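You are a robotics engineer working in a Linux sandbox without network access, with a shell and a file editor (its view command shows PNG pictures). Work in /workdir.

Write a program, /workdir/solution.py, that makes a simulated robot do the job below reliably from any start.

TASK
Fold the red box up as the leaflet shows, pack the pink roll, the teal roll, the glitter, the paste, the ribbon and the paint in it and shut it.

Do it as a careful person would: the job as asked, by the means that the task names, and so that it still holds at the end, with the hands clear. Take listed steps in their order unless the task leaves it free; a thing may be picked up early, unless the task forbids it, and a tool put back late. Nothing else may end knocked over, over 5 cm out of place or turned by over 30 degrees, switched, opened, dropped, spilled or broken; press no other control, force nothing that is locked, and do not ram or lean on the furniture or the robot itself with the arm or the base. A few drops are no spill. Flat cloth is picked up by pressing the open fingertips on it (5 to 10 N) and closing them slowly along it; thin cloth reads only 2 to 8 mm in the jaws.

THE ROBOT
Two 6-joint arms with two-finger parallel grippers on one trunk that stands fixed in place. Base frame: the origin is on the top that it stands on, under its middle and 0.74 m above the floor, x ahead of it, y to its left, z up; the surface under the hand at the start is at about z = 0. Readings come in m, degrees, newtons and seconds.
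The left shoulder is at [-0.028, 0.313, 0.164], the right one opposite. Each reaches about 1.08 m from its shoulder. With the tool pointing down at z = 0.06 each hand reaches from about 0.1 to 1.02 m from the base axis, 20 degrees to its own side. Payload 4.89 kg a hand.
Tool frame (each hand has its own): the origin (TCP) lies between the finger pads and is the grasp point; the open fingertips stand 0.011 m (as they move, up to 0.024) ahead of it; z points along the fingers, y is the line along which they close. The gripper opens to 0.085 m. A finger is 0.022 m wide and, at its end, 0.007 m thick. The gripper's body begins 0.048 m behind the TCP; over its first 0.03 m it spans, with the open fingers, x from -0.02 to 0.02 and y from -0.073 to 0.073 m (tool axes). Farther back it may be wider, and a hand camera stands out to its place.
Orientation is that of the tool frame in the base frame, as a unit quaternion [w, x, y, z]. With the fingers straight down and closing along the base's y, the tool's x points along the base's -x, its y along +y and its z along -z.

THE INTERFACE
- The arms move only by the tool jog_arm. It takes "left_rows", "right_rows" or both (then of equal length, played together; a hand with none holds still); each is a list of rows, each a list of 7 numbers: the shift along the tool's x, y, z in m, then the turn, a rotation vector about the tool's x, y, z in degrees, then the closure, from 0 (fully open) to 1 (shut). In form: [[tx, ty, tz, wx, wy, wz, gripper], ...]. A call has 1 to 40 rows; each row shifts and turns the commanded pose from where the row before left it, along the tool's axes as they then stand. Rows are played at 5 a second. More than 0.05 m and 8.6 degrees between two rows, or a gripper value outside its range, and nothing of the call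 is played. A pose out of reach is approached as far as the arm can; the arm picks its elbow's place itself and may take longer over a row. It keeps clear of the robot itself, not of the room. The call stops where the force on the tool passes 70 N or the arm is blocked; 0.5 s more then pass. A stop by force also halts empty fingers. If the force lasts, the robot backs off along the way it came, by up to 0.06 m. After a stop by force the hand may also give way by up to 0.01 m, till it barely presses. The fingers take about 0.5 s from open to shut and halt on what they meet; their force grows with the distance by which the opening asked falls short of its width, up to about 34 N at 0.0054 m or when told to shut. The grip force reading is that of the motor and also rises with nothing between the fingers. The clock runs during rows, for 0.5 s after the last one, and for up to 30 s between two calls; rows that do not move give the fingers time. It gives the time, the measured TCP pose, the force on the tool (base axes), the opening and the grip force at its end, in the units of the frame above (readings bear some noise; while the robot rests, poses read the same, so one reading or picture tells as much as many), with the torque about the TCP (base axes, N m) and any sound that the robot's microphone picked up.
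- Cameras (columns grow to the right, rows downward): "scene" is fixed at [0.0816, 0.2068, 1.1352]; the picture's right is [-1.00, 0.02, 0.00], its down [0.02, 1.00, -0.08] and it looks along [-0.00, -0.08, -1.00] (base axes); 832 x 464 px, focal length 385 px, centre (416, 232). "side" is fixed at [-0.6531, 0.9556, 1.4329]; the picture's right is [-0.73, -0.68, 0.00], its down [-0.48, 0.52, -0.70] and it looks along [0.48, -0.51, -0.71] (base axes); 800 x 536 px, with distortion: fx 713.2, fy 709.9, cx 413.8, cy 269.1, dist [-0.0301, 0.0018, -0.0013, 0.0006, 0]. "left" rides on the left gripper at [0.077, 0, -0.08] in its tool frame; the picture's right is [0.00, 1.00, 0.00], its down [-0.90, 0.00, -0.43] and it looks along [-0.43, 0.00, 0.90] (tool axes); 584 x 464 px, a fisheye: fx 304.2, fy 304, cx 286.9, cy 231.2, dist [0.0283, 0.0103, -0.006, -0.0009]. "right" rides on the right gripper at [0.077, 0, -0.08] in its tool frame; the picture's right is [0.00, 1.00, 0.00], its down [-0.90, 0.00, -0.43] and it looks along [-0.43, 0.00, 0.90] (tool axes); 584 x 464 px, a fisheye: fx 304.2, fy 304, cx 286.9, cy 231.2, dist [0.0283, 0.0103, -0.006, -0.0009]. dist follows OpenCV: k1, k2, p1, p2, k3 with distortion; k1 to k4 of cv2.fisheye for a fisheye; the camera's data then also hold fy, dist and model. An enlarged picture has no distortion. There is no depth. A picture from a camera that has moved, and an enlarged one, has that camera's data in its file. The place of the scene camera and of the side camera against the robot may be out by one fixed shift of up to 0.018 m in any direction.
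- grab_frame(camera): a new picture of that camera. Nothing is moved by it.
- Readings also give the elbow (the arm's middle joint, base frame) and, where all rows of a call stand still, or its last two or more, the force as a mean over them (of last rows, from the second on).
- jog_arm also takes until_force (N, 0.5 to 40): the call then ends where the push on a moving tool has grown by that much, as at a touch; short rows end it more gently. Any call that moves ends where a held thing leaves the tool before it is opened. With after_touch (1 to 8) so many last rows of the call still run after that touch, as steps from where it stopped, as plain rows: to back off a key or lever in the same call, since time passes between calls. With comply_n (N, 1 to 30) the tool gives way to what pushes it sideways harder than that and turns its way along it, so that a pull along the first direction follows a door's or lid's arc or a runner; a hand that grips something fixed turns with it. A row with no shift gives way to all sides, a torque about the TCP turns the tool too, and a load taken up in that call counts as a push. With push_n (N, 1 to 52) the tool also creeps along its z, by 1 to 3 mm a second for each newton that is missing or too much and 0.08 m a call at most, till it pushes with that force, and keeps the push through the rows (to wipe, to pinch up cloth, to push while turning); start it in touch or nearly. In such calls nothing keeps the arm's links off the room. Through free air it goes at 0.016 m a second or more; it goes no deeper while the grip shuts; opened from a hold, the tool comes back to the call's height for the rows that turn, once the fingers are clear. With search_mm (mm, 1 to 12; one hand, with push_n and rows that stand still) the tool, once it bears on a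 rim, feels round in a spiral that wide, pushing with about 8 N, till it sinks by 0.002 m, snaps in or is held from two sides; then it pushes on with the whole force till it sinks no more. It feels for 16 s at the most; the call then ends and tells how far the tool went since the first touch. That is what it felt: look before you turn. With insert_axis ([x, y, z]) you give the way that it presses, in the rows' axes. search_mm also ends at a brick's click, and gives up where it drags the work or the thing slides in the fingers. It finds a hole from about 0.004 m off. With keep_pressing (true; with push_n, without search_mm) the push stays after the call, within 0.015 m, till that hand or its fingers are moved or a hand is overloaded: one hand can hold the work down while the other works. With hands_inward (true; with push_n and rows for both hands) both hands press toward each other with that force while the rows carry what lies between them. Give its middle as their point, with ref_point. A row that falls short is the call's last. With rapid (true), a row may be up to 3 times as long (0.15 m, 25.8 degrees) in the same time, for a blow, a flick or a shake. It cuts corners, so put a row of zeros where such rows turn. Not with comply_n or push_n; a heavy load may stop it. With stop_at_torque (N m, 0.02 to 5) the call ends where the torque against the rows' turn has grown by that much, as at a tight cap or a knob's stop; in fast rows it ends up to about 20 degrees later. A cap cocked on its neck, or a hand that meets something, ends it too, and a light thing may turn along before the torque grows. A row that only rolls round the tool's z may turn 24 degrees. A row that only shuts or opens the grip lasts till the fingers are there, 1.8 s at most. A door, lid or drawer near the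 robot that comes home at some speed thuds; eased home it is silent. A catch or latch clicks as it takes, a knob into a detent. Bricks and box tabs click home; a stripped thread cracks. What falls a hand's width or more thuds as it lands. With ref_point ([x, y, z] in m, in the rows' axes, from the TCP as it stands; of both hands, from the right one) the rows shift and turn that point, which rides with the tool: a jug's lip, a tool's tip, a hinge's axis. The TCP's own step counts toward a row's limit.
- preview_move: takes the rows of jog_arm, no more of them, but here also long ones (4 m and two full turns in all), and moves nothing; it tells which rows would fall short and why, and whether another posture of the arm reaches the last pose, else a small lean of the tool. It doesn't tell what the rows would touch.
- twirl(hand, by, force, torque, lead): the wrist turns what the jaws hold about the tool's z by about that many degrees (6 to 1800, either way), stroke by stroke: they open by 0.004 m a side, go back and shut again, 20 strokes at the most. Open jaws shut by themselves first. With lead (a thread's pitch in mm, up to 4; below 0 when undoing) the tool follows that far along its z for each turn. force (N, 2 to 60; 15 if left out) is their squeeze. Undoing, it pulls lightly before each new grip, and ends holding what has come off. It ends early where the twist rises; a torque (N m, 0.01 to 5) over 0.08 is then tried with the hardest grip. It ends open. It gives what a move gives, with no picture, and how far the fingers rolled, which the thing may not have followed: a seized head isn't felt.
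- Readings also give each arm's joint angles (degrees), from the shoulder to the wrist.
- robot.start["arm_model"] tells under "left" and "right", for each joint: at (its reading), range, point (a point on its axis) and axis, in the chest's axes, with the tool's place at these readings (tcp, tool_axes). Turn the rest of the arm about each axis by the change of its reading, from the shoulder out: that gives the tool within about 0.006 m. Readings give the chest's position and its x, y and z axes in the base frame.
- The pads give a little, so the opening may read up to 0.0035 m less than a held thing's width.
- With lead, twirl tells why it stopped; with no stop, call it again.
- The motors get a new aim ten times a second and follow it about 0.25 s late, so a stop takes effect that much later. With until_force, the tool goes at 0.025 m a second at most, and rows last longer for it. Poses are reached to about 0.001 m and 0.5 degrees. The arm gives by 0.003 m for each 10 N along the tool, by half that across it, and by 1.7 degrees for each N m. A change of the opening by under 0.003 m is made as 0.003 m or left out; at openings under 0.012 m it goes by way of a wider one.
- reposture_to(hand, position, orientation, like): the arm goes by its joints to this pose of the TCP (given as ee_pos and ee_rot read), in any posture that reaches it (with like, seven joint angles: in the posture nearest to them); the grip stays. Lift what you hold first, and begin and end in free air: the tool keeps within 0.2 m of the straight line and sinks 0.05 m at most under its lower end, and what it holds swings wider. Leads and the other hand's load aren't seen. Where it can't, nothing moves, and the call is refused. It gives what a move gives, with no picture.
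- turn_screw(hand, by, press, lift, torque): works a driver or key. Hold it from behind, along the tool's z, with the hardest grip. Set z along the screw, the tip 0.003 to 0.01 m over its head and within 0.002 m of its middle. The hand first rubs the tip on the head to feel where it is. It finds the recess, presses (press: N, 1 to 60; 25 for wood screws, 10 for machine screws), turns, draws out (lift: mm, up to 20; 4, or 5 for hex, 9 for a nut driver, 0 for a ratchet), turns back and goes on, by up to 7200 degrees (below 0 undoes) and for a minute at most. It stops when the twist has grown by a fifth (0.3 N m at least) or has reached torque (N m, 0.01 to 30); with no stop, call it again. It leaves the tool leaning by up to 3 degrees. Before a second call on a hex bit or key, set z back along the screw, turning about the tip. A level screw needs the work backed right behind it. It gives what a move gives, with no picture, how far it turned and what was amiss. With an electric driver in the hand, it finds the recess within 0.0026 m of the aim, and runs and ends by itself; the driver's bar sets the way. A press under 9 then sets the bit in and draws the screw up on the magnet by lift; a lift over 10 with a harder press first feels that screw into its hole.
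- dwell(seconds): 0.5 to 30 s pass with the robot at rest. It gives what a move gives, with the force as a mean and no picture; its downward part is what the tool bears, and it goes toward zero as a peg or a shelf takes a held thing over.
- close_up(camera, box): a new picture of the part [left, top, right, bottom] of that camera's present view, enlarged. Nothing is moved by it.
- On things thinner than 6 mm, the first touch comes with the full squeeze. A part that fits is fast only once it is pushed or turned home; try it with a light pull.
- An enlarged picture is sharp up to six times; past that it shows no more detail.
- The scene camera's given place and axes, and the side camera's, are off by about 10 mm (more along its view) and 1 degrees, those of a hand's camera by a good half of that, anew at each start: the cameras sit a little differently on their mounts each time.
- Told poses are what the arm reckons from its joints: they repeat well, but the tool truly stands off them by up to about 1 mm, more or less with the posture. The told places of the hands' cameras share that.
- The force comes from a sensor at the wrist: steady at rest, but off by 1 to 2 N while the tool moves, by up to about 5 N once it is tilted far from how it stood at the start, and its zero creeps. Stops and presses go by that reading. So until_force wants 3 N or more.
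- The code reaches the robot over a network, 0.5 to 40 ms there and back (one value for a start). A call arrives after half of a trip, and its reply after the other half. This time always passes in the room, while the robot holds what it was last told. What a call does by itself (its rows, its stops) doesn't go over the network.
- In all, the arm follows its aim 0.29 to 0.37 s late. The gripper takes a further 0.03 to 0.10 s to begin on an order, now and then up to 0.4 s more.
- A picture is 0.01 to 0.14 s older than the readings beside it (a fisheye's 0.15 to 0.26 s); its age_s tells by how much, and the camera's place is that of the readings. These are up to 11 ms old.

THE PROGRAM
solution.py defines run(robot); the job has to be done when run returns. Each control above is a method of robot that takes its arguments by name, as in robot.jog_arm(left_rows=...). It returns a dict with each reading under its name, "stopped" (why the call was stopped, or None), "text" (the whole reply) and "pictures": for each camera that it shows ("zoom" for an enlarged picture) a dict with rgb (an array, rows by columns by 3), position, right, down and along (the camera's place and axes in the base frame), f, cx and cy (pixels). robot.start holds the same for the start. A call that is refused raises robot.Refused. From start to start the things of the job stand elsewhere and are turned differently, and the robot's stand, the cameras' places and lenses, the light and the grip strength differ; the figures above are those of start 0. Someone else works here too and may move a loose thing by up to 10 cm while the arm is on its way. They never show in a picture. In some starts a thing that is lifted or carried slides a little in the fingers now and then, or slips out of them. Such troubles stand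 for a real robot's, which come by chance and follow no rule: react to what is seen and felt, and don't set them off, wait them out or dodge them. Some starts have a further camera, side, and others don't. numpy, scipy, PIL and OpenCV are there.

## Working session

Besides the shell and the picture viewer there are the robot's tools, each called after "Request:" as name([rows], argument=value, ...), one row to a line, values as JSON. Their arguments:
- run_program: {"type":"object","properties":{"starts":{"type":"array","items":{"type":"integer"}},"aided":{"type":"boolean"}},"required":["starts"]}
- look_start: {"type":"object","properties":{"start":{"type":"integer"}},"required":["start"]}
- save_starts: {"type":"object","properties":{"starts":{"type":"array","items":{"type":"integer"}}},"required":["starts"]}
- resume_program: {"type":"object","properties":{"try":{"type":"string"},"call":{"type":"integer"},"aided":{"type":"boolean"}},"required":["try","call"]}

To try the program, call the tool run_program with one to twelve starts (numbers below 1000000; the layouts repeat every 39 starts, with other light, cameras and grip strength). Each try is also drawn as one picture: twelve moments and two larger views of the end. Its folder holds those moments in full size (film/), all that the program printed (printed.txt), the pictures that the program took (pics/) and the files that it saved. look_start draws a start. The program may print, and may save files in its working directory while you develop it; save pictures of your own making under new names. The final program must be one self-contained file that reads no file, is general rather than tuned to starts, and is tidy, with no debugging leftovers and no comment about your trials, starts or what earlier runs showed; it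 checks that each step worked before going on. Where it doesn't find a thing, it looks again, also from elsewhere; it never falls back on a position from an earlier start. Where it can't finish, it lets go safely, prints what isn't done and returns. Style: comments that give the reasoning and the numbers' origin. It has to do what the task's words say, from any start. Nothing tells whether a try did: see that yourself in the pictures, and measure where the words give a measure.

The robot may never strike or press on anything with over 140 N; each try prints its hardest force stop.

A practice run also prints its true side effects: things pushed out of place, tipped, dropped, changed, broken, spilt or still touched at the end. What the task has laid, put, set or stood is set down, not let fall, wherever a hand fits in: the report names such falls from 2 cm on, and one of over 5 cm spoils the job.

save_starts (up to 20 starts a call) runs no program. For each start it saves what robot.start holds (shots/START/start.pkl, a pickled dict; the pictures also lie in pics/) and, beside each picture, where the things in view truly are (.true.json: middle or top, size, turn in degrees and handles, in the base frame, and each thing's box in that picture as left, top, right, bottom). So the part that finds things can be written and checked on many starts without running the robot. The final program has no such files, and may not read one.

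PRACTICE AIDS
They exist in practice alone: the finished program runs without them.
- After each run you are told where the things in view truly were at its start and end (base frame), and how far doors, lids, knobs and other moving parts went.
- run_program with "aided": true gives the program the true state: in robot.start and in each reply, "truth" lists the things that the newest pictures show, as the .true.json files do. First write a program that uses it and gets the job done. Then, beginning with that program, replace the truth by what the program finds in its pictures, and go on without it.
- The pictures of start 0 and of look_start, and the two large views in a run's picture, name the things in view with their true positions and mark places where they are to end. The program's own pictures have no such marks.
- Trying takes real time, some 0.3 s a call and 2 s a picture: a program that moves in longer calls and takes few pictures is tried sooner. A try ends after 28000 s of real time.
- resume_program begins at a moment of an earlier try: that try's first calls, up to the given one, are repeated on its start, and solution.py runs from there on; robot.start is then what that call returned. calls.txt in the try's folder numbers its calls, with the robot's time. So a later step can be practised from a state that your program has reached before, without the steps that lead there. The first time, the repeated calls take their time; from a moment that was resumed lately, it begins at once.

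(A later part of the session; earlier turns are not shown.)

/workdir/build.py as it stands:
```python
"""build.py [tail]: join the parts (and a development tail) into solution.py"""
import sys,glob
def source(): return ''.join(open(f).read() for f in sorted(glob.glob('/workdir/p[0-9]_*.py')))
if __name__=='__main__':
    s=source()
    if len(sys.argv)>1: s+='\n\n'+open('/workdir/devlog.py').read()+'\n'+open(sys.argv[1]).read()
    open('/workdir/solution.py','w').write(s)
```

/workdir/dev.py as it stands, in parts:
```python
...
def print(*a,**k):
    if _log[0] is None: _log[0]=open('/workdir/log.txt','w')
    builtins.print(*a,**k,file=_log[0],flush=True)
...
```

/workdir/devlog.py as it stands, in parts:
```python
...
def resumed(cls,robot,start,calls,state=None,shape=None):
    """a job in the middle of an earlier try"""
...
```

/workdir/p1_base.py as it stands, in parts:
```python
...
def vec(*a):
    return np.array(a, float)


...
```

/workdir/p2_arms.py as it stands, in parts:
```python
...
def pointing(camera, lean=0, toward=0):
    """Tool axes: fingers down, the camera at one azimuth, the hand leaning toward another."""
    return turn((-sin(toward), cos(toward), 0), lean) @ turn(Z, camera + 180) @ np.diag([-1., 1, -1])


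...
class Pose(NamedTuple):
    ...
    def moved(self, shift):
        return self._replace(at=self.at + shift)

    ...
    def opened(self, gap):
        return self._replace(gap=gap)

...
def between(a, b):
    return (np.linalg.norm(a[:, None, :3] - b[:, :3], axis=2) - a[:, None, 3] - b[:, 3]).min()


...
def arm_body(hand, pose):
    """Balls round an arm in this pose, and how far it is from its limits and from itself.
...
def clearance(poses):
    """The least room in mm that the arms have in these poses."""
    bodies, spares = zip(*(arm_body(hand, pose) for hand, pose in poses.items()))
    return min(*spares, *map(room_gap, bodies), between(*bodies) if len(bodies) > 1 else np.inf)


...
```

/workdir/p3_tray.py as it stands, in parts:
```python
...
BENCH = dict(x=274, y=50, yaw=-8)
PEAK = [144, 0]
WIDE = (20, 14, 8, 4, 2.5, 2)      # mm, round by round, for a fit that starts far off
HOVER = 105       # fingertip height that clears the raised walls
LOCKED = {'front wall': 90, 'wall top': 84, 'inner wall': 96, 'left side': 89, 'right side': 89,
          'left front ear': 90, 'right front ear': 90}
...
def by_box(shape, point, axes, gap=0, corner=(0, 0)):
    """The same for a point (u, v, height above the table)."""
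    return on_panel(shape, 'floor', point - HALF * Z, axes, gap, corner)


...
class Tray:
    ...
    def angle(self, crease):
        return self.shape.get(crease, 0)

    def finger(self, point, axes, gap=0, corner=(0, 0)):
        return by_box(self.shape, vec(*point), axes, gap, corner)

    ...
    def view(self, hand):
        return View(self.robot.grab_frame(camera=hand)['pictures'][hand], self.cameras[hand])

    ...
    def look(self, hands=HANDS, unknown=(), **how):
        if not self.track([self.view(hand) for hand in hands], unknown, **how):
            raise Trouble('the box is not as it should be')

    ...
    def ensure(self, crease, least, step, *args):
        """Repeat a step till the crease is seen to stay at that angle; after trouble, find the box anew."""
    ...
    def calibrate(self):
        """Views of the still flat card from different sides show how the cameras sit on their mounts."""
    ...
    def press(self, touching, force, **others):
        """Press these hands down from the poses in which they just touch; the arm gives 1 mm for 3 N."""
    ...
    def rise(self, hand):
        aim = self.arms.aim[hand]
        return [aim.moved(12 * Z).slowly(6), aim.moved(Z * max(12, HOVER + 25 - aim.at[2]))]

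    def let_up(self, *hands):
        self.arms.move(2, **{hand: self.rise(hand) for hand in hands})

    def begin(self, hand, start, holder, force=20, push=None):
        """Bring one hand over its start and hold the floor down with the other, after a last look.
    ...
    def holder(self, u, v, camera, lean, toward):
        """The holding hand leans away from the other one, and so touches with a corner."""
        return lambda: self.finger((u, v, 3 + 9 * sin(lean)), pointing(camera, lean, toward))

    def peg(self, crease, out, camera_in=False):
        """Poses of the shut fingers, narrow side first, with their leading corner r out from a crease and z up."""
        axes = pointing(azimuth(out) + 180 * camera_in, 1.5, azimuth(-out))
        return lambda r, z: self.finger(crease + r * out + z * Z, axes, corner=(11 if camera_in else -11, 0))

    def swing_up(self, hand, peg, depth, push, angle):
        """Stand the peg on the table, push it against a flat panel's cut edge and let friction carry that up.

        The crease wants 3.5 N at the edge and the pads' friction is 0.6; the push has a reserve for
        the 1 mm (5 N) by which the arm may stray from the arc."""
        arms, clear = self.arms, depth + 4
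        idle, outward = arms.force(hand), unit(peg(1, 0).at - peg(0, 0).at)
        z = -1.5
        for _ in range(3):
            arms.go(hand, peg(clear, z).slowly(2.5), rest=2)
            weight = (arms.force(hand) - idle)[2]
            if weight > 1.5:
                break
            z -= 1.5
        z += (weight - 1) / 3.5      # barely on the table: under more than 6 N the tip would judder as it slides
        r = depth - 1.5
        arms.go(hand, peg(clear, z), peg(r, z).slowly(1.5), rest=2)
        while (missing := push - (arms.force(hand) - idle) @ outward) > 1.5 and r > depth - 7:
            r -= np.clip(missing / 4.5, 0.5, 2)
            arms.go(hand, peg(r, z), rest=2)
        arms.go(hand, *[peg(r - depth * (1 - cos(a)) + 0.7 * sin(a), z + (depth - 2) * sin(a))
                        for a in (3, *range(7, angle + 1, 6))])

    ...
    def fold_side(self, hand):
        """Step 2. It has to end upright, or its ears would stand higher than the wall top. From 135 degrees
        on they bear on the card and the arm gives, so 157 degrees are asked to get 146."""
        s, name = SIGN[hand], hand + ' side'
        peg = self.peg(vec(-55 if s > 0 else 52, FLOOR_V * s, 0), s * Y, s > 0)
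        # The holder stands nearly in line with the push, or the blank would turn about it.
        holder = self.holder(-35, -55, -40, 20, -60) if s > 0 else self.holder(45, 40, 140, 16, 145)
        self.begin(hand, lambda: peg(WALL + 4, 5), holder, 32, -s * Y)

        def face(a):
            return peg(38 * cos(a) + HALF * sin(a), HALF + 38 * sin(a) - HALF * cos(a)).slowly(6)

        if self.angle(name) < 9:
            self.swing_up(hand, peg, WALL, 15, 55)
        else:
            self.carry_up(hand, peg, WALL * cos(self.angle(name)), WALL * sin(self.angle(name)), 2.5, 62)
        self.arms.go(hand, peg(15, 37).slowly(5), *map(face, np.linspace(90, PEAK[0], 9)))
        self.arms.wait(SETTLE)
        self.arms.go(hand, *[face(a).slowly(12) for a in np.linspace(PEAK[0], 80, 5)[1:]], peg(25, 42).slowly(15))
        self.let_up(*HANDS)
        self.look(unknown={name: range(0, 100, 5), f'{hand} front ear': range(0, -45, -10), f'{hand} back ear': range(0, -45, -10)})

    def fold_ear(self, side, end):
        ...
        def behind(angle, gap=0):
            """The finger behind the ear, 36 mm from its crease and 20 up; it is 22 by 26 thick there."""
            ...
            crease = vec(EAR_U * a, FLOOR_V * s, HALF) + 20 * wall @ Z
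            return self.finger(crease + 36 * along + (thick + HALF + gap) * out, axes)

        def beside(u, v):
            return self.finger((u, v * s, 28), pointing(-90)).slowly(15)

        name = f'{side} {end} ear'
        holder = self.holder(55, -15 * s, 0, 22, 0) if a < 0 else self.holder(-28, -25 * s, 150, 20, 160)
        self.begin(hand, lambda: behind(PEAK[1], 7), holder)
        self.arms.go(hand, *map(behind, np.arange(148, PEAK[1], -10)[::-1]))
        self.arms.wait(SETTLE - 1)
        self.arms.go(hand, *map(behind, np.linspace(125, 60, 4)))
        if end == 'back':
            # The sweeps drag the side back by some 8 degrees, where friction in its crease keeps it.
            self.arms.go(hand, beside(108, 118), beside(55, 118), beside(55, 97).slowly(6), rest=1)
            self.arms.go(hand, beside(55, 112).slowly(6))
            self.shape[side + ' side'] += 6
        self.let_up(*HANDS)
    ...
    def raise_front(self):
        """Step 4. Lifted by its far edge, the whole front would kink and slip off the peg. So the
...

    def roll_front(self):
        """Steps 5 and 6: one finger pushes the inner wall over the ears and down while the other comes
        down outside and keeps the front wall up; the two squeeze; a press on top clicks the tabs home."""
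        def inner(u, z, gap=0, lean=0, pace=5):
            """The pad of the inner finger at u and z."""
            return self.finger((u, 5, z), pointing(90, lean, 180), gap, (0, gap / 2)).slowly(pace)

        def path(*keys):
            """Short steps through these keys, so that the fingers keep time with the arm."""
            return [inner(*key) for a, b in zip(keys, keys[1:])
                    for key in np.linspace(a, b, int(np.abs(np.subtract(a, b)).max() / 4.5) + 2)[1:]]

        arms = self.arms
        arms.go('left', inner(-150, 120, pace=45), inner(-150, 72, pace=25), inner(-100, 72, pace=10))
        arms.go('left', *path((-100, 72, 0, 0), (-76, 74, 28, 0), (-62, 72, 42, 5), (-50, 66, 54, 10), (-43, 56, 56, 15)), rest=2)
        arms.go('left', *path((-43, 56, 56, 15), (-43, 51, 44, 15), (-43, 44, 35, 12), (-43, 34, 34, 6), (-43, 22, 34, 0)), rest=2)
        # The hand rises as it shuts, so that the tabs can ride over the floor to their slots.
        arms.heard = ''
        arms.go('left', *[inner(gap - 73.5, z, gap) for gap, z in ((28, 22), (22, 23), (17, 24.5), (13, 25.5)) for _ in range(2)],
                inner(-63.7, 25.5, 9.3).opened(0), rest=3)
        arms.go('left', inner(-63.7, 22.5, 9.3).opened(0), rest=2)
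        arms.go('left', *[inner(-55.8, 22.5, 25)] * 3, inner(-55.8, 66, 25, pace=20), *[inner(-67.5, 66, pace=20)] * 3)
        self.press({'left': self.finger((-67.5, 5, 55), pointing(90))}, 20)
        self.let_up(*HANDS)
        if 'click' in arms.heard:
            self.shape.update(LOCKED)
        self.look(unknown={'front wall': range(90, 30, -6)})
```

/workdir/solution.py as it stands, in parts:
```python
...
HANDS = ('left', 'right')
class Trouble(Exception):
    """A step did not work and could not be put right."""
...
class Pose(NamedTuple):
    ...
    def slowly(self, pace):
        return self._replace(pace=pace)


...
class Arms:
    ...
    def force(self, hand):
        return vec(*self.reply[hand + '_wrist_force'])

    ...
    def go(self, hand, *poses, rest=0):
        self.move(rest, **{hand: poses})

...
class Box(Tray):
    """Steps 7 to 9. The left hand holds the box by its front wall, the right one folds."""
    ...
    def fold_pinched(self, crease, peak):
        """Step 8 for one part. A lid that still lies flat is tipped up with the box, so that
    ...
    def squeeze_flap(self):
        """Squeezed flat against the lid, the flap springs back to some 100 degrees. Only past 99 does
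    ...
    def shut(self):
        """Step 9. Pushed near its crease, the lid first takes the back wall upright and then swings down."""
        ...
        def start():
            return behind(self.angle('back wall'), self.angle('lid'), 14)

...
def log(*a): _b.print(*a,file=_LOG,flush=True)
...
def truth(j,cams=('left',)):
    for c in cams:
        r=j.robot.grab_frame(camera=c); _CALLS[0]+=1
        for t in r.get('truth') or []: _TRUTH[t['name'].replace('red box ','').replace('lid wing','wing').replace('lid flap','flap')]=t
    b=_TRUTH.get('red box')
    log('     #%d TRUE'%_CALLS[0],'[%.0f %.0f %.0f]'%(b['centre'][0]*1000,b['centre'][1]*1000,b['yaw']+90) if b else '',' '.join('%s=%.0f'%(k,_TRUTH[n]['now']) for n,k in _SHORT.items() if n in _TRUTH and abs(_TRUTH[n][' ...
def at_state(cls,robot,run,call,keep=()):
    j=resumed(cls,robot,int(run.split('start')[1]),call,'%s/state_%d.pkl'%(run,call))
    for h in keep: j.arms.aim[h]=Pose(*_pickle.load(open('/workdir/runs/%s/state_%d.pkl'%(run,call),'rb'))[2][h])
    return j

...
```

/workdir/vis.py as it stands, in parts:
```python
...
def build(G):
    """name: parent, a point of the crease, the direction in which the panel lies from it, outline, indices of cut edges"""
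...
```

Request:
resume_program(try="038_start9", call=18, aided=true)

```text
start 9: the program ran to its end; ended at 112 s after 48 calls; force stops 2, the hardest at 70 N; side effects: kit box is still touched; picture: runs/039_start9/film.png
truly, at the start (base frame, m): red box middle [0.18, 0.064, 0.002], turned -90.0 degrees; roll middle [0.077, -0.133, 0.017], turned -99.0 degrees; red box inside top [0.181, 0.064, 0.003], turned -90.0 degrees; roll middle [0.066, -0.209, 0.017], turned -99.0 degrees; glitter middle [0.149, -0.144, 0.018], turned -99.0 degrees; paste middle [0.137, -0.219, 0.018], turned -99.0 degrees; ribbon middle [0.22, -0.155, 0.017], turned -99.0 degrees; paint middle [0.208, -0.23, 0.017], turned -99.0 degrees; crimper leaflet middle [0.634, -0.15, 0.633], turned -90.0 degrees; red box right lid wing middle [0.371, -0.039, 0.002], turned to 0.0 degrees (shut 90.0, open 0.0); red box right back ear middle [0.276, -0.049, 0.002], turned to 0.0 degrees (shut 90.0, open 0.0); red box lid middle [0.369, 0.063, 0.002], turned to 0.0 degrees (shut 90.0, open 0.0); red box lid flap middle [0.456, 0.062, 0.002], turned to 0.0 degrees (shut 90.0, open 0.0); board of kit goods middle [0.143, -0.182, 0.004], turned -99.0 degrees; red box back wall middle [0.277, 0.063, 0.002], turned to -0.0 degrees (shut 90.0, open 0.0); red box right side middle [0.179, -0.048, 0.002], turned to -0.0 degrees (shut 90.0, open 0.0)
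truly, at the end (base frame, m): red box middle [0.275, 0.048, 0.002], turned -98.0 degrees; roll middle [0.077, -0.133, 0.017], turned -99.0 degrees; red box inside top [0.277, 0.048, 0.003], turned -98.0 degrees; roll middle [0.066, -0.209, 0.017], turned -99.0 degrees; glitter middle [0.149, -0.144, 0.018], turned -99.0 degrees; paste middle [0.137, -0.219, 0.018], turned -99.0 degrees; ribbon middle [0.22, -0.155, 0.017], turned -99.0 degrees; paint middle [0.208, -0.23, 0.017], turned -99.0 degrees; red box left front ear middle [0.195, 0.173, 0.002], turned to -0.0 degrees (shut 90.0, open 0.0); red box right side middle [0.259, -0.063, 0.002], turned to 0.1 degrees (shut 90.0, open 0.0); red box left side middle [0.291, 0.159, 0.002], turned to 0.3 degrees (shut 90.0, open 0.0); red box right front ear middle [0.162, -0.049, 0.002], turned to 0.0 degrees (shut 90.0, open 0.0); red box front wall middle [0.179, 0.062, 0.002], turned to 0.0 degrees (shut 90.0, open 0.0); red box wall top middle [0.15, 0.066, 0.002], turned to 0.0 degrees (shut 90.0, open 0.0); red box right back ear middle [0.354, -0.077, 0.002], turned to 0.1 degrees (shut 90.0, open 0.0); red box inner wall middle [0.122, 0.07, 0.002], turned to -0.0 degrees (shut 90.0, open 0.0)
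truly, parts that move: red box right lid wing turns from 90 (shut) to 0 (open) degrees: 0 at the start, 0 to 0.2 on the way, 0.2 at the end; red box right back ear turns from 90 (shut) to 0 (open) degrees: 0 at the start, 0 to 0.2 on the way, 0.1 at the end; red box lid turns from 90 (shut) to 0 (open) degrees: 0 at the start, -0.1 to 0 on the way, 0 at the end; red box lid flap turns from 90 (shut) to 0 (open) degrees: 0 at the start, 0 to 0.2 on the way, 0.2 at the end; red box back wall turns from 90 (shut) to 0 (open) degrees: -0 at the start, -0 to 0.1 on the way, -0 at the end; red box right side turns from 90 (shut) to 0 (open) degrees: -0 at the start, -0 to 0.2 on the way, 0.1 at the end; red box left back ear turns from 90 (shut) to 0 (open) degrees: 0 at the start, 0 to 0 on the way, 0 at the end; red box left lid wing turns from 90 (shut) to 0 (open) degrees: 0 at the start, 0 to 0 on the way, 0 at the end
2.5 0
5 2
1.2 0
0.7 0
```

```bash
cd /workdir; cut -c1-75 runs/039_start9/log.txt | awk 'NR%2==0 || /PACE/ || /STOP/'; grep -c STOP runs/039_start9/log.txt; grep STOP runs/039_start9/log.txt | cut -c1-260
```

```text
#20 34s run:1043 l(-54.9 152.4 0.9) F(-2.3 1.8 9.6) w0.0 | r(-35.4 -55.1 6.
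#22 37s run:1043 l(-55.1 152.6 0.8) F(-1.3 2.0 7.8) w0.0 | r(-35.3 -54.9 6.
#24 40s run:1043 l(-55.3 152.6 0.7) F(-1.6 2.1 8.6) w0.0 | r(-35.3 -54.9 6.
#26 43s run:1043 l(-55.5 152.6 0.6) F(-2.9 1.7 9.9) w0.0 | r(-35.3 -54.8 6.
#28 46s run:1043 l(-55.2 153.1 0.8) F(-1.4 1.3 6.3) w0.0 | r(-35.3 -54.7 6.
#30 49s run:1043 l(-55.0 153.0 0.8) F(-2.2 1.8 9.0) w0.0 | r(-35.1 -54.6 6.
PACE 2.5 0
#31 50s run:1042 l(-54.8 151.7 4.5) F(0.2 0.4 0.4) w0.0 | r(-35.1 -54.6 6.4
#33 53s run:1042 l(-55.2 151.6 4.7) F(0.1 0.6 -0.3) w0.0 | r(-35.1 -54.6 6.
#35 55s run:1042 l(-55.1 152.9 4.9) F(0.5 1.2 -0.3) w0.0 | r(-35.0 -54.7 7.
#37 58s run:1042 l(-55.1 153.0 4.8) F(0.1 1.4 -0.1) w0.0 | r(-35.0 -54.7 7.
#39 60s run:1042 l(-54.8 153.7 5.3) F(-0.2 0.9 -0.1) w0.0 | r(-35.0 -54.8 7
#41 63s run:1042 l(-55.1 154.0 5.7) F(0.3 0.8 -0.4) w0.0 | r(-35.0 -54.8 7.
PACE 5 2
#44 68s run:1043 l(-54.9 152.3 0.9) F(-1.9 2.1 7.4) w0.0 | r(-35.0 -54.8 7.
#46 72s run:1043 l(-54.6 152.4 0.8) F(-2.5 0.0 5.8) w0.0 | r(-35.0 -54.8 7.
#48 75s run:1043 l(-54.9 153.1 0.8) F(-1.7 1.8 7.3) w0.0 | r(-35.0 -54.8 7.
#50 79s run:1043 l(-54.8 153.6 0.8) F(-1.0 2.4 6.4) w0.0 | r(-35.0 -54.8 7.
#52 82s run:1043 l(-54.9 153.5 1.0) F(-1.1 0.7 4.7) w0.0 | r(-35.0 -54.8 7.
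#54 86s run:1043 l(-54.7 154.3 0.8) F(0.9 -0.7 5.2) w0.0 | r(-35.0 -54.8 7.
PACE 1.2 0
#55 87s run:1042 l(-55.4 153.2 4.9) F(0.1 0.4 -0.3) w0.0 | r(-35.0 -54.8 7.
#57 92s run:1042 l(-55.0 152.9 4.7) F(-0.1 0.8 -0.6) w0.0 | r(-35.0 -54.8 7
#59 96s run:1042 l(-54.8 153.7 5.3) F(0.3 0.8 -0.2) w0.0 | r(-35.0 -54.8 7.
#61 100s run:1042 l(-54.9 153.7 5.5) F(0.8 1.1 -0.3) w0.0 | r(-35.0 -54.8 7
#63 104s run:1042 l(-55.1 154.6 5.6) F(1.0 0.5 -0.2) w0.0 | r(-35.0 -54.8 7
#65 109s run:1042 l(-55.0 154.7 5.5) F(-0.3 0.5 -0.3) w0.0 | r(-35.0 -54.8 
PACE 0.7 0
2
#34 54s run:1043 l(-54.8 151.4 0.7) F(1.2 0.4 0.2) w0.0 | r(-35.0 -54.7 6.9) F(-0.7 -0.1 3.0) w0.0  STOP stopped in row 4 (left hand): the force on the tool passed its limit at 70 N (the readings are from 
#38 59s run:1043 l(-55.0 152.8 0.8) F(-0.4 0.8 1.0) w0.0 | r(-35.0 -54.8 7.1) F(0.4 1.0 0.8) w0.0  STOP stopped in row 4 (left hand): the force on the tool passed its limit at 70 N (the readings are from 
```

```bash
cd /workdir
python3 - <<'EOF'
s=open('p3_tray.py').read()
s=s.replace("PEAK = [144, 0]\n","")
s=s.replace("np.linspace(90, PEAK[0], 9)","np.linspace(90, 144, 9)").replace("np.linspace(PEAK[0], 80, 5)","np.linspace(144, 80, 5)")
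s=s.replace("behind(PEAK[1], 7)","behind(-10, 7)").replace("np.arange(148, PEAK[1], -10)[::-1]","range(-2, 150, 10)")
s=s.replace('''"""Step 2. It has to end upright, or its ears would stand higher than the wall top. From 135 degrees
        on they bear on the card and the arm gives, so 157 degrees are asked to get 146."""''','''"""Step 2. It has to end nearly upright, or its ears would stand far above the wall top. From 135
        degrees on they bear on the card, and much past 144 they would be bent backward."""''')
s=s.replace('''        z = -1.5
        for _ in range(3):
            arms.go(hand, peg(clear, z).slowly(2.5), rest=2)
            weight = (arms.force(hand) - idle)[2]
            if weight > 1.5:
                break
            z -= 1.5
''','''        for z in (-1, -2.5, -4):
            # The table is hard: met at more than 5 mm a second, it stops the arm.
            arms.go(hand, peg(clear, z + 3.5).slowly(2.5), peg(clear, z).slowly(0.9), rest=2)
            if (weight := (arms.force(hand) - idle)[2]) > 1.5:
                break
''')
old=s[s.index("        arms = self.arms\n        arms.go('left', inner(-150, 120"):s.index("        # The hand rises as it shuts")]
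new='''        arms = self.arms
        arms.go('left', inner(-150, 120, pace=45), inner(-150, 72, pace=25), inner(-105, 80, pace=10),
                *path((-105, 80), (-78, 90), (-65, 88), (-53, 82), (-44, 72), (-39, 60), (-38, 54)), rest=1)
        truth(self)
        for a, b in (((-38, 54), (-50, 55)), ((-50, 55), (-38, 51)), ((-38, 51), (-50, 53)), ((-50, 53), (-58, 62))):
            arms.go('left', *path(a, b), rest=1)
            truth(self)
        arms.go('left', *path((-58, 62, 0, 0), (-58, 62, 46, 5), (-58, 61, 50, 25), (-40, 50, 38, 25)), rest=1)
        truth(self)
        arms.go('left', *path((-40, 50, 38, 25), (-45, 35, 31, 13)), rest=1)
        truth(self)
        arms.go('left', *path((-45, 35, 31, 13), (-47, 24, 28, 0)), rest=1)
        truth(self)
'''
s=s.replace(old,new)
s=s.replace('''        arms.go('left', *[inner(-55.8, 22.5, 25)] * 3''','''        truth(self)
        arms.go('left', *[inner(-55.8, 22.5, 25)] * 3''')
open('p3_tray.py','w').write(s)
EOF
cat > t1.py <<'EOF'
def first_half(j):
    j.calibrate()
    for h in HANDS: j.ensure(h+' side',65,j.fold_side,h)
    for e,s in(('front','left'),('front','right'),('back','right'),('back','left')): j.ensure(f'{s} {e} ear',60,j.fold_ear,s,e)
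    j.raise_front()
def second_half(j):
    j.fold_pinched('right wing',150); j.fold_pinched('left wing',150); j.fold_pinched('flap',125); j.squeeze_flap(); j.shut()
def run(robot):
    j=at_state(Box,robot,'038_start35',114,keep=('right',)) if robot.start['time']>10 else Box(robot)
    try:
        if robot.start['time']<10: first_half(j)
        j.roll_front()
        if j.angle('front wall')<84: raise Trouble('front')
        second_half(j)
    except Trouble as t:
        log('TROUBLE',t); print('TROUBLE',t); j.view('left'); j.view('right')
EOF
python3 build.py t1.py; python3 -c "import ast;ast.parse(open('solution.py').read())"; sed -n '/def roll_front/,$p' p3_tray.py | tail -32; cat dry3.py | head -40
```

```text
            return self.finger((u, 5, z), pointing(90, lean, 180), gap, (0, gap / 2)).slowly(pace)

        def path(*keys):
            """Short steps through these keys, so that the fingers keep time with the arm."""
            return [inner(*key) for a, b in zip(keys, keys[1:])
                    for key in np.linspace(a, b, int(np.abs(np.subtract(a, b)).max() / 4.5) + 2)[1:]]

        arms = self.arms
        arms.go('left', inner(-150, 120, pace=45), inner(-150, 72, pace=25), inner(-105, 80, pace=10),
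                *path((-105, 80), (-78, 90), (-65, 88), (-53, 82), (-44, 72), (-39, 60), (-38, 54)), rest=1)
        truth(self)
        for a, b in (((-38, 54), (-50, 55)), ((-50, 55), (-38, 51)), ((-38, 51), (-50, 53)), ((-50, 53), (-58, 62))):
            arms.go('left', *path(a, b), rest=1)
            truth(self)
        arms.go('left', *path((-58, 62, 0, 0), (-58, 62, 46, 5), (-58, 61, 50, 25), (-40, 50, 38, 25)), rest=1)
        truth(self)
        arms.go('left', *path((-40, 50, 38, 25), (-45, 35, 31, 13)), rest=1)
        truth(self)
        arms.go('left', *path((-45, 35, 31, 13), (-47, 24, 28, 0)), rest=1)
        truth(self)
        # The hand rises as it shuts, so that the tabs can ride over the floor to their slots.
        arms.heard = ''
        arms.go('left', *[inner(gap - 73.5, z, gap) for gap, z in ((28, 22), (22, 23), (17, 24.5), (13, 25.5)) for _ in range(2)],
                inner(-63.7, 25.5, 9.3).opened(0), rest=3)
        arms.go('left', inner(-63.7, 22.5, 9.3).opened(0), rest=2)
        truth(self)
        arms.go('left', *[inner(-55.8, 22.5, 25)] * 3, inner(-55.8, 66, 25, pace=20), *[inner(-67.5, 66, pace=20)] * 3)
        self.press({'left': self.finger((-67.5, 5, 55), pointing(90))}, 20)
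        self.let_up(*HANDS)
        if 'click' in arms.heard:
            self.shape.update(LOCKED)
        self.look(unknown={'front wall': range(90, 30, -6)})
from s5 import *
import dry2
EXPECT.update({'wing':88,'back wall':45,'flap':74})
class F2(Fake): pass
Box.holding=lambda s: s.arms.aim['left'].gap==0 and s.arms.aim['left'].at[2]<70
def _look(self,hands=HANDS,unknown=(),**k):
    for n in unknown:
        if n=='back wall' and self.angle(n)>20: self.shape[n]=BREST[0]
Tray.look=_look; import os; BREST=[int(os.environ.get("B",40))]; J=[0]
_m=Arms.move
def move(self,rest=0,**ways):
    import sys
    rows,room=self.plan(ways); f=sys._getframe(1)
    while f.f_code.co_name in('go','press','begin','_press','_swing','let_up','travel'): f=f.f_back
    name=f.f_code.co_name; ln=f.f_lineno
    if name=='steer': name='steer<'+f.f_back.f_code.co_name; ln=f.f_back.f_lineno
    w=min(((*gaps(r),i) for i,r in enumerate(rows))); c={h:min((*card_gap(env.hand(r[h]),J[0].shape),i) for i,r in enumerate(rows)) for h in ways if not name.startswith('steer')}
    if name.startswith('steer<carry'):
        sh=sys._getframe(1).f_locals['shapes']; c={'right':min((*card_gap(env.hand(rows[0]['right']),s),i) for i,s in enumerate(sh)),'card':min((*flat_gap(s),i) for i,s in enumerate(sh))}
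    print('%-22s %d rows %2d guard %3d | %3d %-8s @%d |'%(name,ln,len(rows),room,*w),' '.join('%s %d%s@%d'%(h[0],*x) for h,x in c.items()))
    self.aim=dict(rows[-1]); self.robot.t+=0.5+0.2*(len(rows)+rest)
Arms.move=move
if __name__=='__main__':
    r=Fake(S0); j=J[0]=Box(r); j.shape=dict(T,x=279,y=51,yaw=-7)
    j.arms.aim={'left':j.finger((-67.5,5,106),pointing(90)),'right':j.finger((35,25,106),pointing(0,22,0))}
    j.fold_pinched('right wing',150); j.fold_pinched('left wing',150); j.fold_pinched('flap',125); j.squeeze_flap(); j.shape['flap']=102; j.shut(); print(r.t)
```

Request:
resume_program(try="038_start35", call=114, aided=true)

```text
start 35: the program ran to its end; ended at 255 s after 27 calls; force stops 1, the hardest at 70 N; side effects: none; picture: runs/040_start35/film.png
truly, at the start (base frame, m): red box middle [0.16, 0.096, 0.002], turned -93.0 degrees; roll middle [0.047, -0.147, 0.017], turned -88.0 degrees; red box inside top [0.162, 0.096, 0.003], turned -93.0 degrees; roll middle [0.049, -0.223, 0.017], turned -88.0 degrees; glitter middle [0.119, -0.145, 0.018], turned -88.0 degrees; paste middle [0.121, -0.221, 0.018], turned -88.0 degrees; ribbon middle [0.191, -0.142, 0.017], turned -88.0 degrees; paint middle [0.193, -0.218, 0.017], turned -88.0 degrees; red box right lid wing middle [0.347, -0.015, 0.002], turned to 0.0 degrees (shut 90.0, open 0.0); red box lid flap middle [0.436, 0.082, 0.002], turned to 0.0 degrees (shut 90.0, open 0.0); red box lid middle [0.349, 0.086, 0.002], turned to 0.0 degrees (shut 90.0, open 0.0); red box right back ear middle [0.251, -0.021, 0.002], turned to 0.0 degrees (shut 90.0, open 0.0); red box back wall middle [0.257, 0.091, 0.002], turned to -0.0 degrees (shut 90.0, open 0.0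); red box left lid wing middle [0.358, 0.187, 0.002], turned to 0.0 degrees (shut 90.0, open 0.0); red box right side middle [0.154, -0.016, 0.002], turned to -0.0 degrees (shut 90.0, open 0.0); red box left back ear middle [0.263, 0.203, 0.002], turned to 0.0 degrees (shut 90.0, open 0.0)
truly, at the end (base frame, m): red box middle [0.273, 0.05, 0.002], turned -98.0 degrees; roll middle [0.047, -0.147, 0.017], turned -88.0 degrees; red box inside top [0.274, 0.05, 0.003], turned -98.0 degrees; roll middle [0.049, -0.223, 0.017], turned -88.0 degrees; glitter middle [0.119, -0.145, 0.018], turned -88.0 degrees; paste middle [0.121, -0.221, 0.018], turned -88.0 degrees; ribbon middle [0.191, -0.142, 0.017], turned -88.0 degrees; paint middle [0.193, -0.218, 0.017], turned -88.0 degrees; red box inner wall middle [0.191, 0.062, 0.062], turned to 69.4 degrees (shut 90.0, open 0.0); red box wall top middle [0.17, 0.065, 0.046], turned to 25.8 degrees (shut 90.0, open 0.0); red box left back ear middle [0.353, 0.103, 0.032], turned to 82.2 degrees (shut 90.0, open 0.0); red box front wall middle [0.186, 0.062, 0.022], turned to 52.6 degrees (shut 90.0, open 0.0); red box left front ear middle [0.209, 0.123, 0.032], turned to 79.1 degrees (shut 90.0, open 0.0); red box right front ear middle [0.191, -0.002, 0.032], turned to 79.8 degrees (shut 90.0, open 0.0); red box left side middle [0.286, 0.141, 0.027], turned to 78.9 degrees (shut 90.0, open 0.0); red box right back ear middle [0.335, -0.023, 0.032], turned to 81.7 degrees (shut 90.0, open 0.0)
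truly, parts that move: red box right lid wing turns from 90 (shut) to 0 (open) degrees: 0 at the start, 0 to 0.2 on the way, 0.2 at the end; red box lid flap turns from 90 (shut) to 0 (open) degrees: 0 at the start, 0 to 0.2 on the way, 0.2 at the end; red box lid turns from 90 (shut) to 0 (open) degrees: 0 at the start, -0.1 to 0 on the way, -0 at the end; red box right back ear turns from 90 (shut) to 0 (open) degrees: 0 at the start, -7.8 to 144.5 on the way, 81.7 at the end; red box back wall turns from 90 (shut) to 0 (open) degrees: -0 at the start, -0 to 0.2 on the way, 0.2 at the end; red box left lid wing turns from 90 (shut) to 0 (open) degrees: 0 at the start, 0 to 0 on the way, 0 at the end; red box right side turns from 90 (shut) to 0 (open) degrees: -0 at the start, -0 to 138.4 on the way, 77.1 at the end; red box left back ear turns from 90 (shut) to 0 (open) degrees: 0 at the start, -1 to 144.7 on the way, 82.2 at the end
TROUBLE front
```

```bash
cd /workdir; d=$(ls -d runs/* | tail -1); echo $d; cut -c1-190 $d/log.txt
```

```text
runs/040_start35
#115 224s roll_front:793 l(-37.8 4.6 63.2) F(-8.1 2.6 25.5) w0.0 | r(36.3 26.1 6.0) F(3.3 -0.8 23.6) w0.0  
     #116 TRUE [275 49 -8] Ls=77 Lb=82 Rf=110 Lf=110 F=95 T=31 I=44
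#117 226s roll_front:797 l(-46.3 4.7 62.3) F(4.3 1.6 17.5) w0.0 | r(36.3 26.2 6.0) F(3.3 -1.1 23.6) w0.0  
     #118 TRUE [275 49 -8] Ls=77 Lb=82 Rf=100 Lf=100 F=86 T=30 I=58
#119 227s roll_front:797 l(-37.9 4.9 57.7) F(-7.3 -0.9 18.6) w0.0 | r(36.2 26.2 6.0) F(3.1 -1.2 24.2) w0.0  
     #120 TRUE [275 49 -8] Ls=81 Lb=82 Rf=111 Lf=111 F=94 T=33 I=56
#121 229s roll_front:797 l(-47.3 4.6 58.5) F(2.9 0.7 14.0) w0.0 | r(36.2 26.2 6.0) F(3.1 -1.2 23.8) w0.0  
     #122 TRUE [275 49 -8] Ls=80 Lb=82 Rf=98 Lf=98 F=84 T=33 I=65
#123 230s roll_front:797 l(-56.5 4.7 63.7) F(0.2 -0.6 3.0) w0.0 | r(36.2 26.2 6.0) F(2.9 -1.0 23.7) w0.0  
     #124 TRUE [275 49 -8] Ls=79 Lb=82 Rf=86 Lf=86 F=76 T=32 I=62
#125 235s roll_front:799 l(-57.3 4.9 47.1) F(-2.5 0.1 10.8) w40.0 | r(36.1 26.2 6.0) F(2.7 -1.1 23.7) w0.0  
     #126 TRUE [275 49 -8] Ls=82 Lb=82 Rf=99 Lf=108 F=92 T=32 I=64
#127 238s roll_front:801 l(-57.4 4.5 37.4) F(1.6 -0.5 9.8) w32.8 | r(36.1 26.2 6.0) F(2.7 -1.5 24.3) w0.0  
     #128 TRUE [275 49 -8] Ls=84 Lb=82 Rf=91 Lf=91 F=90 T=33 I=98
#129 239s roll_front:803 l(-58.2 4.3 30.0) F(4.1 -0.4 11.6) w29.9 | r(35.9 26.2 6.0) F(2.7 -1.0 23.7) w0.0  
     #130 TRUE [275 49 -8] Ls=85 Lb=82 Rf=89 Lf=89 F=89 T=35 I=107
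#131 243s roll_front:807 l(-67.7 5.8 25.2) F(2.6 0.1 -2.8) w10.7 | r(33.9 26.3 6.2) F(-4.4 -0.1 25.4) w0.0  
#132 245s roll_front:809 l(-68.2 5.7 24.7) F(-1.1 4.6 5.4) w9.3 | r(34.0 26.4 6.2) F(-3.9 -0.2 25.5) w0.0  
     #133 TRUE [273 50 -8] Ls=88 Lb=82 Rf=90 Lf=90 F=90 T=58 I=121
#134 249s roll_front:811 l(-67.0 5.6 67.0) F(0.2 -1.2 0.2) w0.0 | r(34.0 26.4 6.2) F(-4.0 -0.3 25.3) w0.0  
#135 251s press:632 l(-63.6 5.0 62.4) F(3.0 7.3 34.0) w0.0 | r(34.0 26.3 6.2) F(-3.7 -0.4 25.3) w0.0  
#136 252s press:639 l(-64.6 5.1 62.1) F(2.2 2.5 22.9) w0.0 | r(34.1 26.3 6.2) F(-3.7 -0.3 25.3) w0.0  
#137 254s roll_front:813 l(-67.5 5.5 107.4) F(0.5 -0.5 -0.7) w0.0 | r(33.3 24.2 107.8) F(-0.5 -0.5 -0.1) w0.0  
  #139 LOOK roll_front:816 ok 197 0.01 271.2 50.6 -7.9 [273 50 -8] Ls=78[79] Rs=78 Rb=80[82] Lb=80[82] Rf=80[80] Lf=80[79] F=73[53] T=14[26] I=0[69]
TROUBLE front
  #140 SEE left Ls=79 Rb=82 Lb=82 Rf=80 Lf=79 F=53 T=26 I=69
  #141 SEE right Ls=79 Rb=82 Lb=82 Rf=80 Lf=79 F=53 T=26 I=69
```

```bash
cd /workdir; python3 - <<'EOF'
s=open('p3_tray.py').read()
i=s.index("    def roll_front(self):")
s=s[:i]+'''    def roll_front(self):
        """Steps 5 and 6. Shut fingers lay the inner wall over the ears (an open finger would curl up
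        under that load); then one pushes it down inside while the other keeps the front wall up."""
        def inner(u, z, gap=0, lean=0):
            """The pad of the inner finger at u and z."""
            return self.finger((u, 12, z), pointing(90, lean, 180), gap, (0, gap / 2))

        def path(*keys):
            """Short steps through these keys, so that the fingers keep time with the arm."""
            return [inner(*key) for a, b in zip(keys, keys[1:])
                    for key in np.linspace(a, b, int(np.abs(np.subtract(a, b)).max() / 4.5) + 2)[1:]]

        arms = self.arms
        if self.angle('front wall') < 35:
            self.raise_front()
        else:
            self.begin('left', lambda: inner(-150, 72), self.holder(35, 25, 0, 22, 0), 25)
        # An inner wall that is well bent already would pass under the high way.
        way = ([(-105, 60), (-58, 62)] if self.angle('inner wall') > 45 else
               [(-105, 80), (-78, 90), (-65, 88), (-53, 82), (-44, 72)])
        # Pressed straight down, the ears would jam; rocking the wall lets them slide and draw the sides up.
        arms.go('left', inner(-150, 120), inner(-150, 72).slowly(25), inner(*way[0]).slowly(10),
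                *path(*way, (-39, 60), (-38, 54), (-50, 55), (-38, 51), (-50, 53), (-58, 62)), rest=1)
        truth(self)
        arms.go('left', *path((-58, 62, 0, 0), (-58, 62, 46, 5), (-58, 61, 50, 25), (-40, 50, 38, 25),
                              (-45, 35, 31, 13), (-47, 24, 28, 0)), rest=1)
        truth(self)
        # The hand rises as it shuts, so that the tabs can ride over the floor to their slots.
        arms.heard = ''
        arms.go('left', *[inner(gap - 73.5, z, gap) for gap, z in ((22, 23), (17, 24.5), (13, 25.5)) for _ in range(2)],
                inner(-63.7, 25.5, 9.3).opened(0), rest=3)
        truth(self)
        # The other hand presses on the wall top; the tabs go home at the latest when the squeeze ends.
        top = self.finger((-67, -62, 57), pointing(-90, 20, -90), corner=(11, 0))
        arms.go('right', *self.rise('right'), top.moved(vec(30, -20, 45)), top.moved(20 * Z))
        self.press({'right': top}, 26, left=[inner(-63.7, 20, 9.3).opened(0).slowly(2)])
        truth(self)
        arms.go('left', *[inner(-62, 22, 13)] * 3, *[inner(-56, 22, 25)] * 2, inner(-56, 70, 25).slowly(20), rest=1)
        truth(self)
        self.let_up(*HANDS)
        if 'click' in arms.heard:
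            self.shape.update(LOCKED)
        self.look(unknown={'front wall': range(90, 30, -6)})
'''
open('p3_tray.py','w').write(s)
EOF
cat > t1.py <<'EOF'
def first_half(j):
    j.calibrate()
    for h in HANDS: j.ensure(h+' side',65,j.fold_side,h)
    for e,s in(('front','left'),('front','right'),('back','right'),('back','left')): j.ensure(f'{s} {e} ear',60,j.fold_ear,s,e)
def second_half(j):
    j.fold_pinched('right wing',150); j.fold_pinched('left wing',150); j.fold_pinched('flap',125); j.squeeze_flap(); j.shut()
def run(robot):
    j=at_state(Box,robot,'040_start35',139) if robot.start['time']>10 else Box(robot)
    try:
        if robot.start['time']<10: first_half(j)
        else:
            j.shape.update({'front wall':52,'wall top':22}); j.look(unknown={'inner wall':range(10,100,8),'front wall':range(36,92,4)})
        j.roll_front()
        if j.angle('front wall')<84: raise Trouble('front')
        second_half(j)
    except Trouble as t:
        log('TROUBLE',t); print('TROUBLE',t); j.view('left'); j.view('right')
EOF
python3 build.py t1.py; cat > /tmp/c.py <<'EOF'
import sys; sys.path.insert(0,'/workdir')
import build; exec(build.source())
for x,y,yaw in((274,50,-8),(284,45,-4),(264,58,-12)):
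  s=dict(x=x,y=y,yaw=yaw)
  l=by_box(s,vec(-63.7,12,25.5),pointing(90),9.3,(0,4.6))
  for lean in (10,15,20,25):
    for c in (11,-11):
        r=by_box(s,vec(-67,-62,57),pointing(-90,lean,-90),0,(c,0)); print(lean,c,round(clearance(dict(left=l,right=r))),round(between(arm_body('left',l)[0],arm_body('right',r)[0])),(r.at+r.axes[:,2]*23.7)[2].round(1),end=' | ')
  print()
EOF
python3 /tmp/c.py; tail -3 runs/040_start35/calls.txt
```

```text
10 11 2 2 58.9 | 10 -11 24 24 55.1 | 15 11 12 12 59.8 | 15 -11 33 33 54.1 | 20 11 21 21 60.7 | 20 -11 42 42 53.2 | 25 11 30 30 61.6 | 25 -11 50 50 52.3 | 
10 11 2 2 58.9 | 10 -11 24 24 55.1 | 15 11 12 12 59.8 | 15 -11 33 33 54.1 | 20 11 21 21 60.7 | 20 -11 42 42 53.2 | 25 11 30 30 61.6 | 25 -11 50 50 52.3 | 
10 11 2 2 58.9 | 10 -11 24 24 55.1 | 15 11 12 12 59.8 | 15 -11 33 33 54.1 | 20 11 21 21 60.7 | 20 -11 33 42 53.2 | 25 11 30 30 61.6 | 25 -11 32 50 52.3 | 
139 254.1 s grab_frame
140 254.6 s grab_frame
141 254.7 s grab_frame
```

```bash
cd /workdir; sed -i 's/self.finger((-67, -62, 57)/self.finger((-67, -66, 57)/' p3_tray.py; python3 build.py t1.py
```

```text
(no output)
```

Request:
resume_program(try="040_start35", call=139, aided=true)

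```text
start 35: the program ran to its end; ended at 292 s after 23 calls; force stops 0; side effects: none; picture: runs/041_start35/film.png
truly, at the start (base frame, m): red box middle [0.16, 0.096, 0.002], turned -93.0 degrees; roll middle [0.047, -0.147, 0.017], turned -88.0 degrees; red box inside top [0.162, 0.096, 0.003], turned -93.0 degrees; roll middle [0.049, -0.223, 0.017], turned -88.0 degrees; glitter middle [0.119, -0.145, 0.018], turned -88.0 degrees; paste middle [0.121, -0.221, 0.018], turned -88.0 degrees; ribbon middle [0.191, -0.142, 0.017], turned -88.0 degrees; paint middle [0.193, -0.218, 0.017], turned -88.0 degrees; red box right lid wing middle [0.347, -0.015, 0.002], turned to 0.0 degrees (shut 90.0, open 0.0); red box lid flap middle [0.436, 0.082, 0.002], turned to 0.0 degrees (shut 90.0, open 0.0); red box lid middle [0.349, 0.086, 0.002], turned to 0.0 degrees (shut 90.0, open 0.0); red box right back ear middle [0.251, -0.021, 0.002], turned to 0.0 degrees (shut 90.0, open 0.0); red box back wall middle [0.257, 0.091, 0.002], turned to -0.0 degrees (shut 90.0, open 0.0); red box left lid wing middle [0.358, 0.187, 0.002], turned to 0.0 degrees (shut 90.0, open 0.0); red box right side middle [0.154, -0.016, 0.002], turned to -0.0 degrees (shut 90.0, open 0.0); red box left back ear middle [0.263, 0.203, 0.002], turned to 0.0 degrees (shut 90.0, open 0.0)
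truly, at the end (base frame, m): red box middle [0.273, 0.05, 0.002], turned -98.0 degrees; roll middle [0.047, -0.147, 0.017], turned -88.0 degrees; red box inside top [0.275, 0.05, 0.003], turned -98.0 degrees; roll middle [0.049, -0.223, 0.017], turned -88.0 degrees; glitter middle [0.119, -0.145, 0.018], turned -88.0 degrees; paste middle [0.121, -0.221, 0.018], turned -88.0 degrees; ribbon middle [0.191, -0.142, 0.017], turned -88.0 degrees; paint middle [0.193, -0.218, 0.017], turned -88.0 degrees; red box inner wall middle [0.195, 0.061, 0.057], turned to 70.8 degrees (shut 90.0, open 0.0); red box wall top middle [0.171, 0.064, 0.046], turned to 37.2 degrees (shut 90.0, open 0.0); red box right front ear middle [0.192, -0.002, 0.032], turned to 80.1 degrees (shut 90.0, open 0.0); red box front wall middle [0.187, 0.062, 0.022], turned to 52.7 degrees (shut 90.0, open 0.0); red box left front ear middle [0.209, 0.122, 0.032], turned to 80.1 degrees (shut 90.0, open 0.0); red box right side middle [0.261, -0.04, 0.027], turned to 80.3 degrees (shut 90.0, open 0.0); red box left side middle [0.285, 0.14, 0.027], turned to 80.3 degrees (shut 90.0, open 0.0); red box right back ear middle [0.336, -0.022, 0.031], turned to 81.6 degrees (shut 90.0, open 0.0)
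truly, parts that move: red box right lid wing turns from 90 (shut) to 0 (open) degrees: 0 at the start, 0 to 0 on the way, 0 at the end; red box lid flap turns from 90 (shut) to 0 (open) degrees: 0 at the start, 0 to 0 on the way, 0 at the end; red box lid turns from 90 (shut) to 0 (open) degrees: 0 at the start, 0 to 0 on the way, 0 at the end; red box right back ear turns from 90 (shut) to 0 (open) degrees: 0 at the start, 0 to 81.8 on the way, 81.6 at the end; red box back wall turns from 90 (shut) to 0 (open) degrees: -0 at the start, -0 to 0.2 on the way, 0.2 at the end; red box left lid wing turns from 90 (shut) to 0 (open) degrees: 0 at the start, 0 to 0 on the way, 0 at the end; red box right side turns from 90 (shut) to 0 (open) degrees: -0 at the start, -0 to 88.9 on the way, 80.3 at the end; red box left back ear turns from 90 (shut) to 0 (open) degrees: 0 at the start, 0 to 82.3 on the way, 82.2 at the end
TROUBLE front
```

```bash
cd /workdir; d=$(ls -d runs/* | tail -1); echo $d; cut -c1-190 $d/log.txt
```

```text
runs/041_start35
  #141 LOOK run:1058 ok 257 0.00 271.0 50.6 -8.0 [273 50 -8] Ls=78[79] Rs=77 Rb=80[82] Lb=80[82] Rf=80[80] Lf=80[79] F=56[53] T=22[26] I=99[69]
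#142 258s roll_front:796 l(-149.6 12.4 176.3) F(0.8 -0.6 0.2) w0.0 | r(35.4 25.1 111.6) F(-0.8 0.1 0.0) w0.0  
  #144 LOOK roll_front:796 ok 261 0.00 271.1 50.4 -7.8 [273 50 -8] Ls=78[79] Rs=78[80] Rb=80[82] Lb=80[82] Rf=80 Lf=80[79] F=55 T=22[26] I=98[69]
#145 260s press:632 l(-150.4 12.1 72.2) F(0.5 -0.7 0.8) w0.0 | r(35.5 24.9 6.2) F(-5.7 -4.7 23.7) w0.0  
#146 269s roll_front:801 l(-58.2 11.9 61.9) F(0.2 -0.4 0.2) w0.0 | r(35.8 25.2 6.2) F(-5.1 -3.9 23.0) w0.0  
     #147 TRUE [273 50 -8] Ls=82 Lb=82 Rf=84 Lf=84 F=62 T=31 I=77
#148 276s roll_front:804 l(-61.1 11.9 24.4) F(0.9 -0.1 2.2) w29.3 | r(35.9 25.4 6.2) F(-4.7 -3.5 23.1) w0.0  
     #149 TRUE [273 50 -8] Ls=89 Lb=82 Rf=89 Lf=89 F=88 T=43 I=108
#150 278s roll_front:809 l(-66.8 12.3 24.6) F(8.7 0.7 -0.1) w9.3 | r(35.9 25.5 6.3) F(-5.2 -3.1 23.1) w0.0  
     #151 TRUE [273 51 -8] Ls=89 Lb=82 Rf=90 Lf=90 F=91 T=56 I=123
#152 284s roll_front:814 l(-68.3 11.8 25.5) F(0.5 -0.3 -0.1) w9.3 | r(-66.3 -56.0 80.6) F(-0.3 0.6 -0.4) w0.0  
#153 286s press:632 l(-68.5 11.6 24.2) F(-1.8 2.4 11.2) w9.3 | r(-65.8 -55.3 59.6) F(-0.9 -3.1 16.2) w0.0  
#154 287s press:639 l(-68.4 11.6 24.1) F(-1.2 1.9 10.0) w9.3 | r(-65.6 -55.3 59.4) F(-2.5 -4.5 23.3) w0.0  
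     #155 TRUE [271 51 -8] Ls=89 Rs=89 Rb=82 Rf=90 Lf=90 F=90 T=61 I=118
#156 290s roll_front:817 l(-69.2 11.9 69.8) F(0.4 -0.5 -0.4) w24.4 | r(-65.3 -55.4 58.8) F(-1.2 -3.4 22.7) w0.0  
     #157 TRUE [271 51 -8] Ls=88 Rs=88 Rb=82 Rf=90 Lf=90 F=90 T=69 I=106
#158 291s roll_front:819 l(-69.0 11.9 106.8) F(0.4 -0.4 -0.2) w24.4 | r(-66.0 -55.4 108.4) F(-0.2 0.9 -1.0) w0.0  
  #160 LOOK roll_front:822 ok 280 0.00 272.6 51.6 -7.6 [273 50 -8] Ls=80[80] Rs=77[80] Rb=80[82] Lb=80 Rf=80[80] Lf=80[80] F=56[53] T=22[37] I=82[71]
TROUBLE front
  #161 SEE left Ls=80 Rs=80 Rb=82 Rf=80 Lf=80 F=53 T=37 I=71
  #162 SEE right Ls=80 Rs=80 Rb=82 Rf=80 Lf=80 F=53 T=37 I=71
```

```bash
cd /workdir; ls -d runs/028* runs/027*; ls runs/028_start1; tail -40 runs/028_start1/log.txt 2>/dev/null | cut -c1-220 || true; tail -30 runs/028_start1/printed.txt | cut -c1-220
```

```text
runs/027_start1
runs/028_start1
calls.txt
film
film.png
pics
printed.txt
solution.py
```

```bash
cd /workdir; tail -45 runs/028_start1/solution.py | cut -c1-220; tail -20 runs/028_start1/calls.txt; ls runs/028_start1/pics runs/041_start35/pics
```

```text
import sys; sys.path.insert(0,'/workdir')
from steps import *
def run(robot):
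    g=Rig(robot); g.limit=-12; find(g); h='left'; v=5
    inner=lambda u,z,w: A(u-w/2,v,z+tipz(w))
    g.go(h,(inner(-73+9.3,25.5,9.3),None,0),(None,),(None,)); g.say('shut'); g.look(h); print(g.r['text']); print(list(g.r))
    g.by(h,A(0,0,-3),rest=2); g.say('seat'); g.look(h); print(g.r['text'][-300:])
    g.go(h,(None,None,25),(None,),(None,)); g.look(h); print(g.r['text'][-300:])
    g.go(h,(inner(-67,66,0),)); g.go(h,(None,None,0),(None,),(None,)); g.go(h,(inner(-67,57,0),),(None,),(None,),step=3)
    for i in range(4):
        g.by(h,A(0,0,-2.5),rest=2); g.say('press'); g.look(h); print(g.r['text'][-200:])
    g.by(h,A(0,0,20),rest=2); g.look(h); g.say('MARK seated')
161 303.3 s grab_frame
162 305.2 s jog_arm
163 305.2 s grab_frame
164 306.4 s jog_arm
165 306.5 s grab_frame
166 308.3 s jog_arm
167 308.4 s grab_frame
168 309.4 s jog_arm
169 310.9 s jog_arm
170 312.5 s jog_arm
171 313.8 s jog_arm
172 313.8 s grab_frame
173 315.1 s jog_arm
174 315.1 s grab_frame
175 316.3 s jog_arm
176 316.4 s grab_frame
177 317.6 s jog_arm
178 317.6 s grab_frame
179 318.9 s jog_arm
180 318.9 s grab_frame
runs/028_start1/pics:
202_left.json
202_left.png
204_left.json
204_left.png
206_left.json
206_left.png
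208_left.json
208_left.png
214_left.json
214_left.png
216_left.json
216_left.png
218_left.json
218_left.png
220_left.json
220_left.png
222_left.json
222_left.png

runs/041_start35/pics:
170_right.json
170_right.png
171_left.json
171_left.png
172_right.json
172_right.png
174_left.json
174_left.png
175_right.json
175_right.png
179_left.json
179_left.png
181_left.json
181_left.png
183_left.json
183_left.png
188_left.json
188_left.png
190_left.json
190_left.png
192_left.json
192_left.png
193_right.json
193_right.png
194_left.json
194_left.png
195_right.json
195_right.png
```

```bash
cd /workdir; cat > t3.py <<'EOF'
def run(robot):
    self=j=resumed(Box,robot,35,152,'041_start35/state_144.pkl'); arms=j.arms
    def inner(u, z, gap=0, lean=0): return self.finger((u, 12, z), pointing(90, lean, 180), gap, (0, gap / 2))
    top = self.finger((-67, -66, 57), pointing(-90, 20, -90), corner=(11, 0))
    arms.aim={'left':inner(-63.7, 25.5, 9.3).opened(0),'right':top.moved(20*Z)}
    self.press({'right': top}, 34, left=[inner(-63.7, 21, 9.3).opened(0).slowly(2)]); truth(j)
    for g in (6.5,10,13.5,25):
        arms.go('left',arms.aim['left'].opened(g),rest=2); log(arms.reply['left_grasp_force']); truth(j)
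    self.let_up(*HANDS); truth(j)
EOF
python3 build.py t3.py
```

```text
(no output)
```

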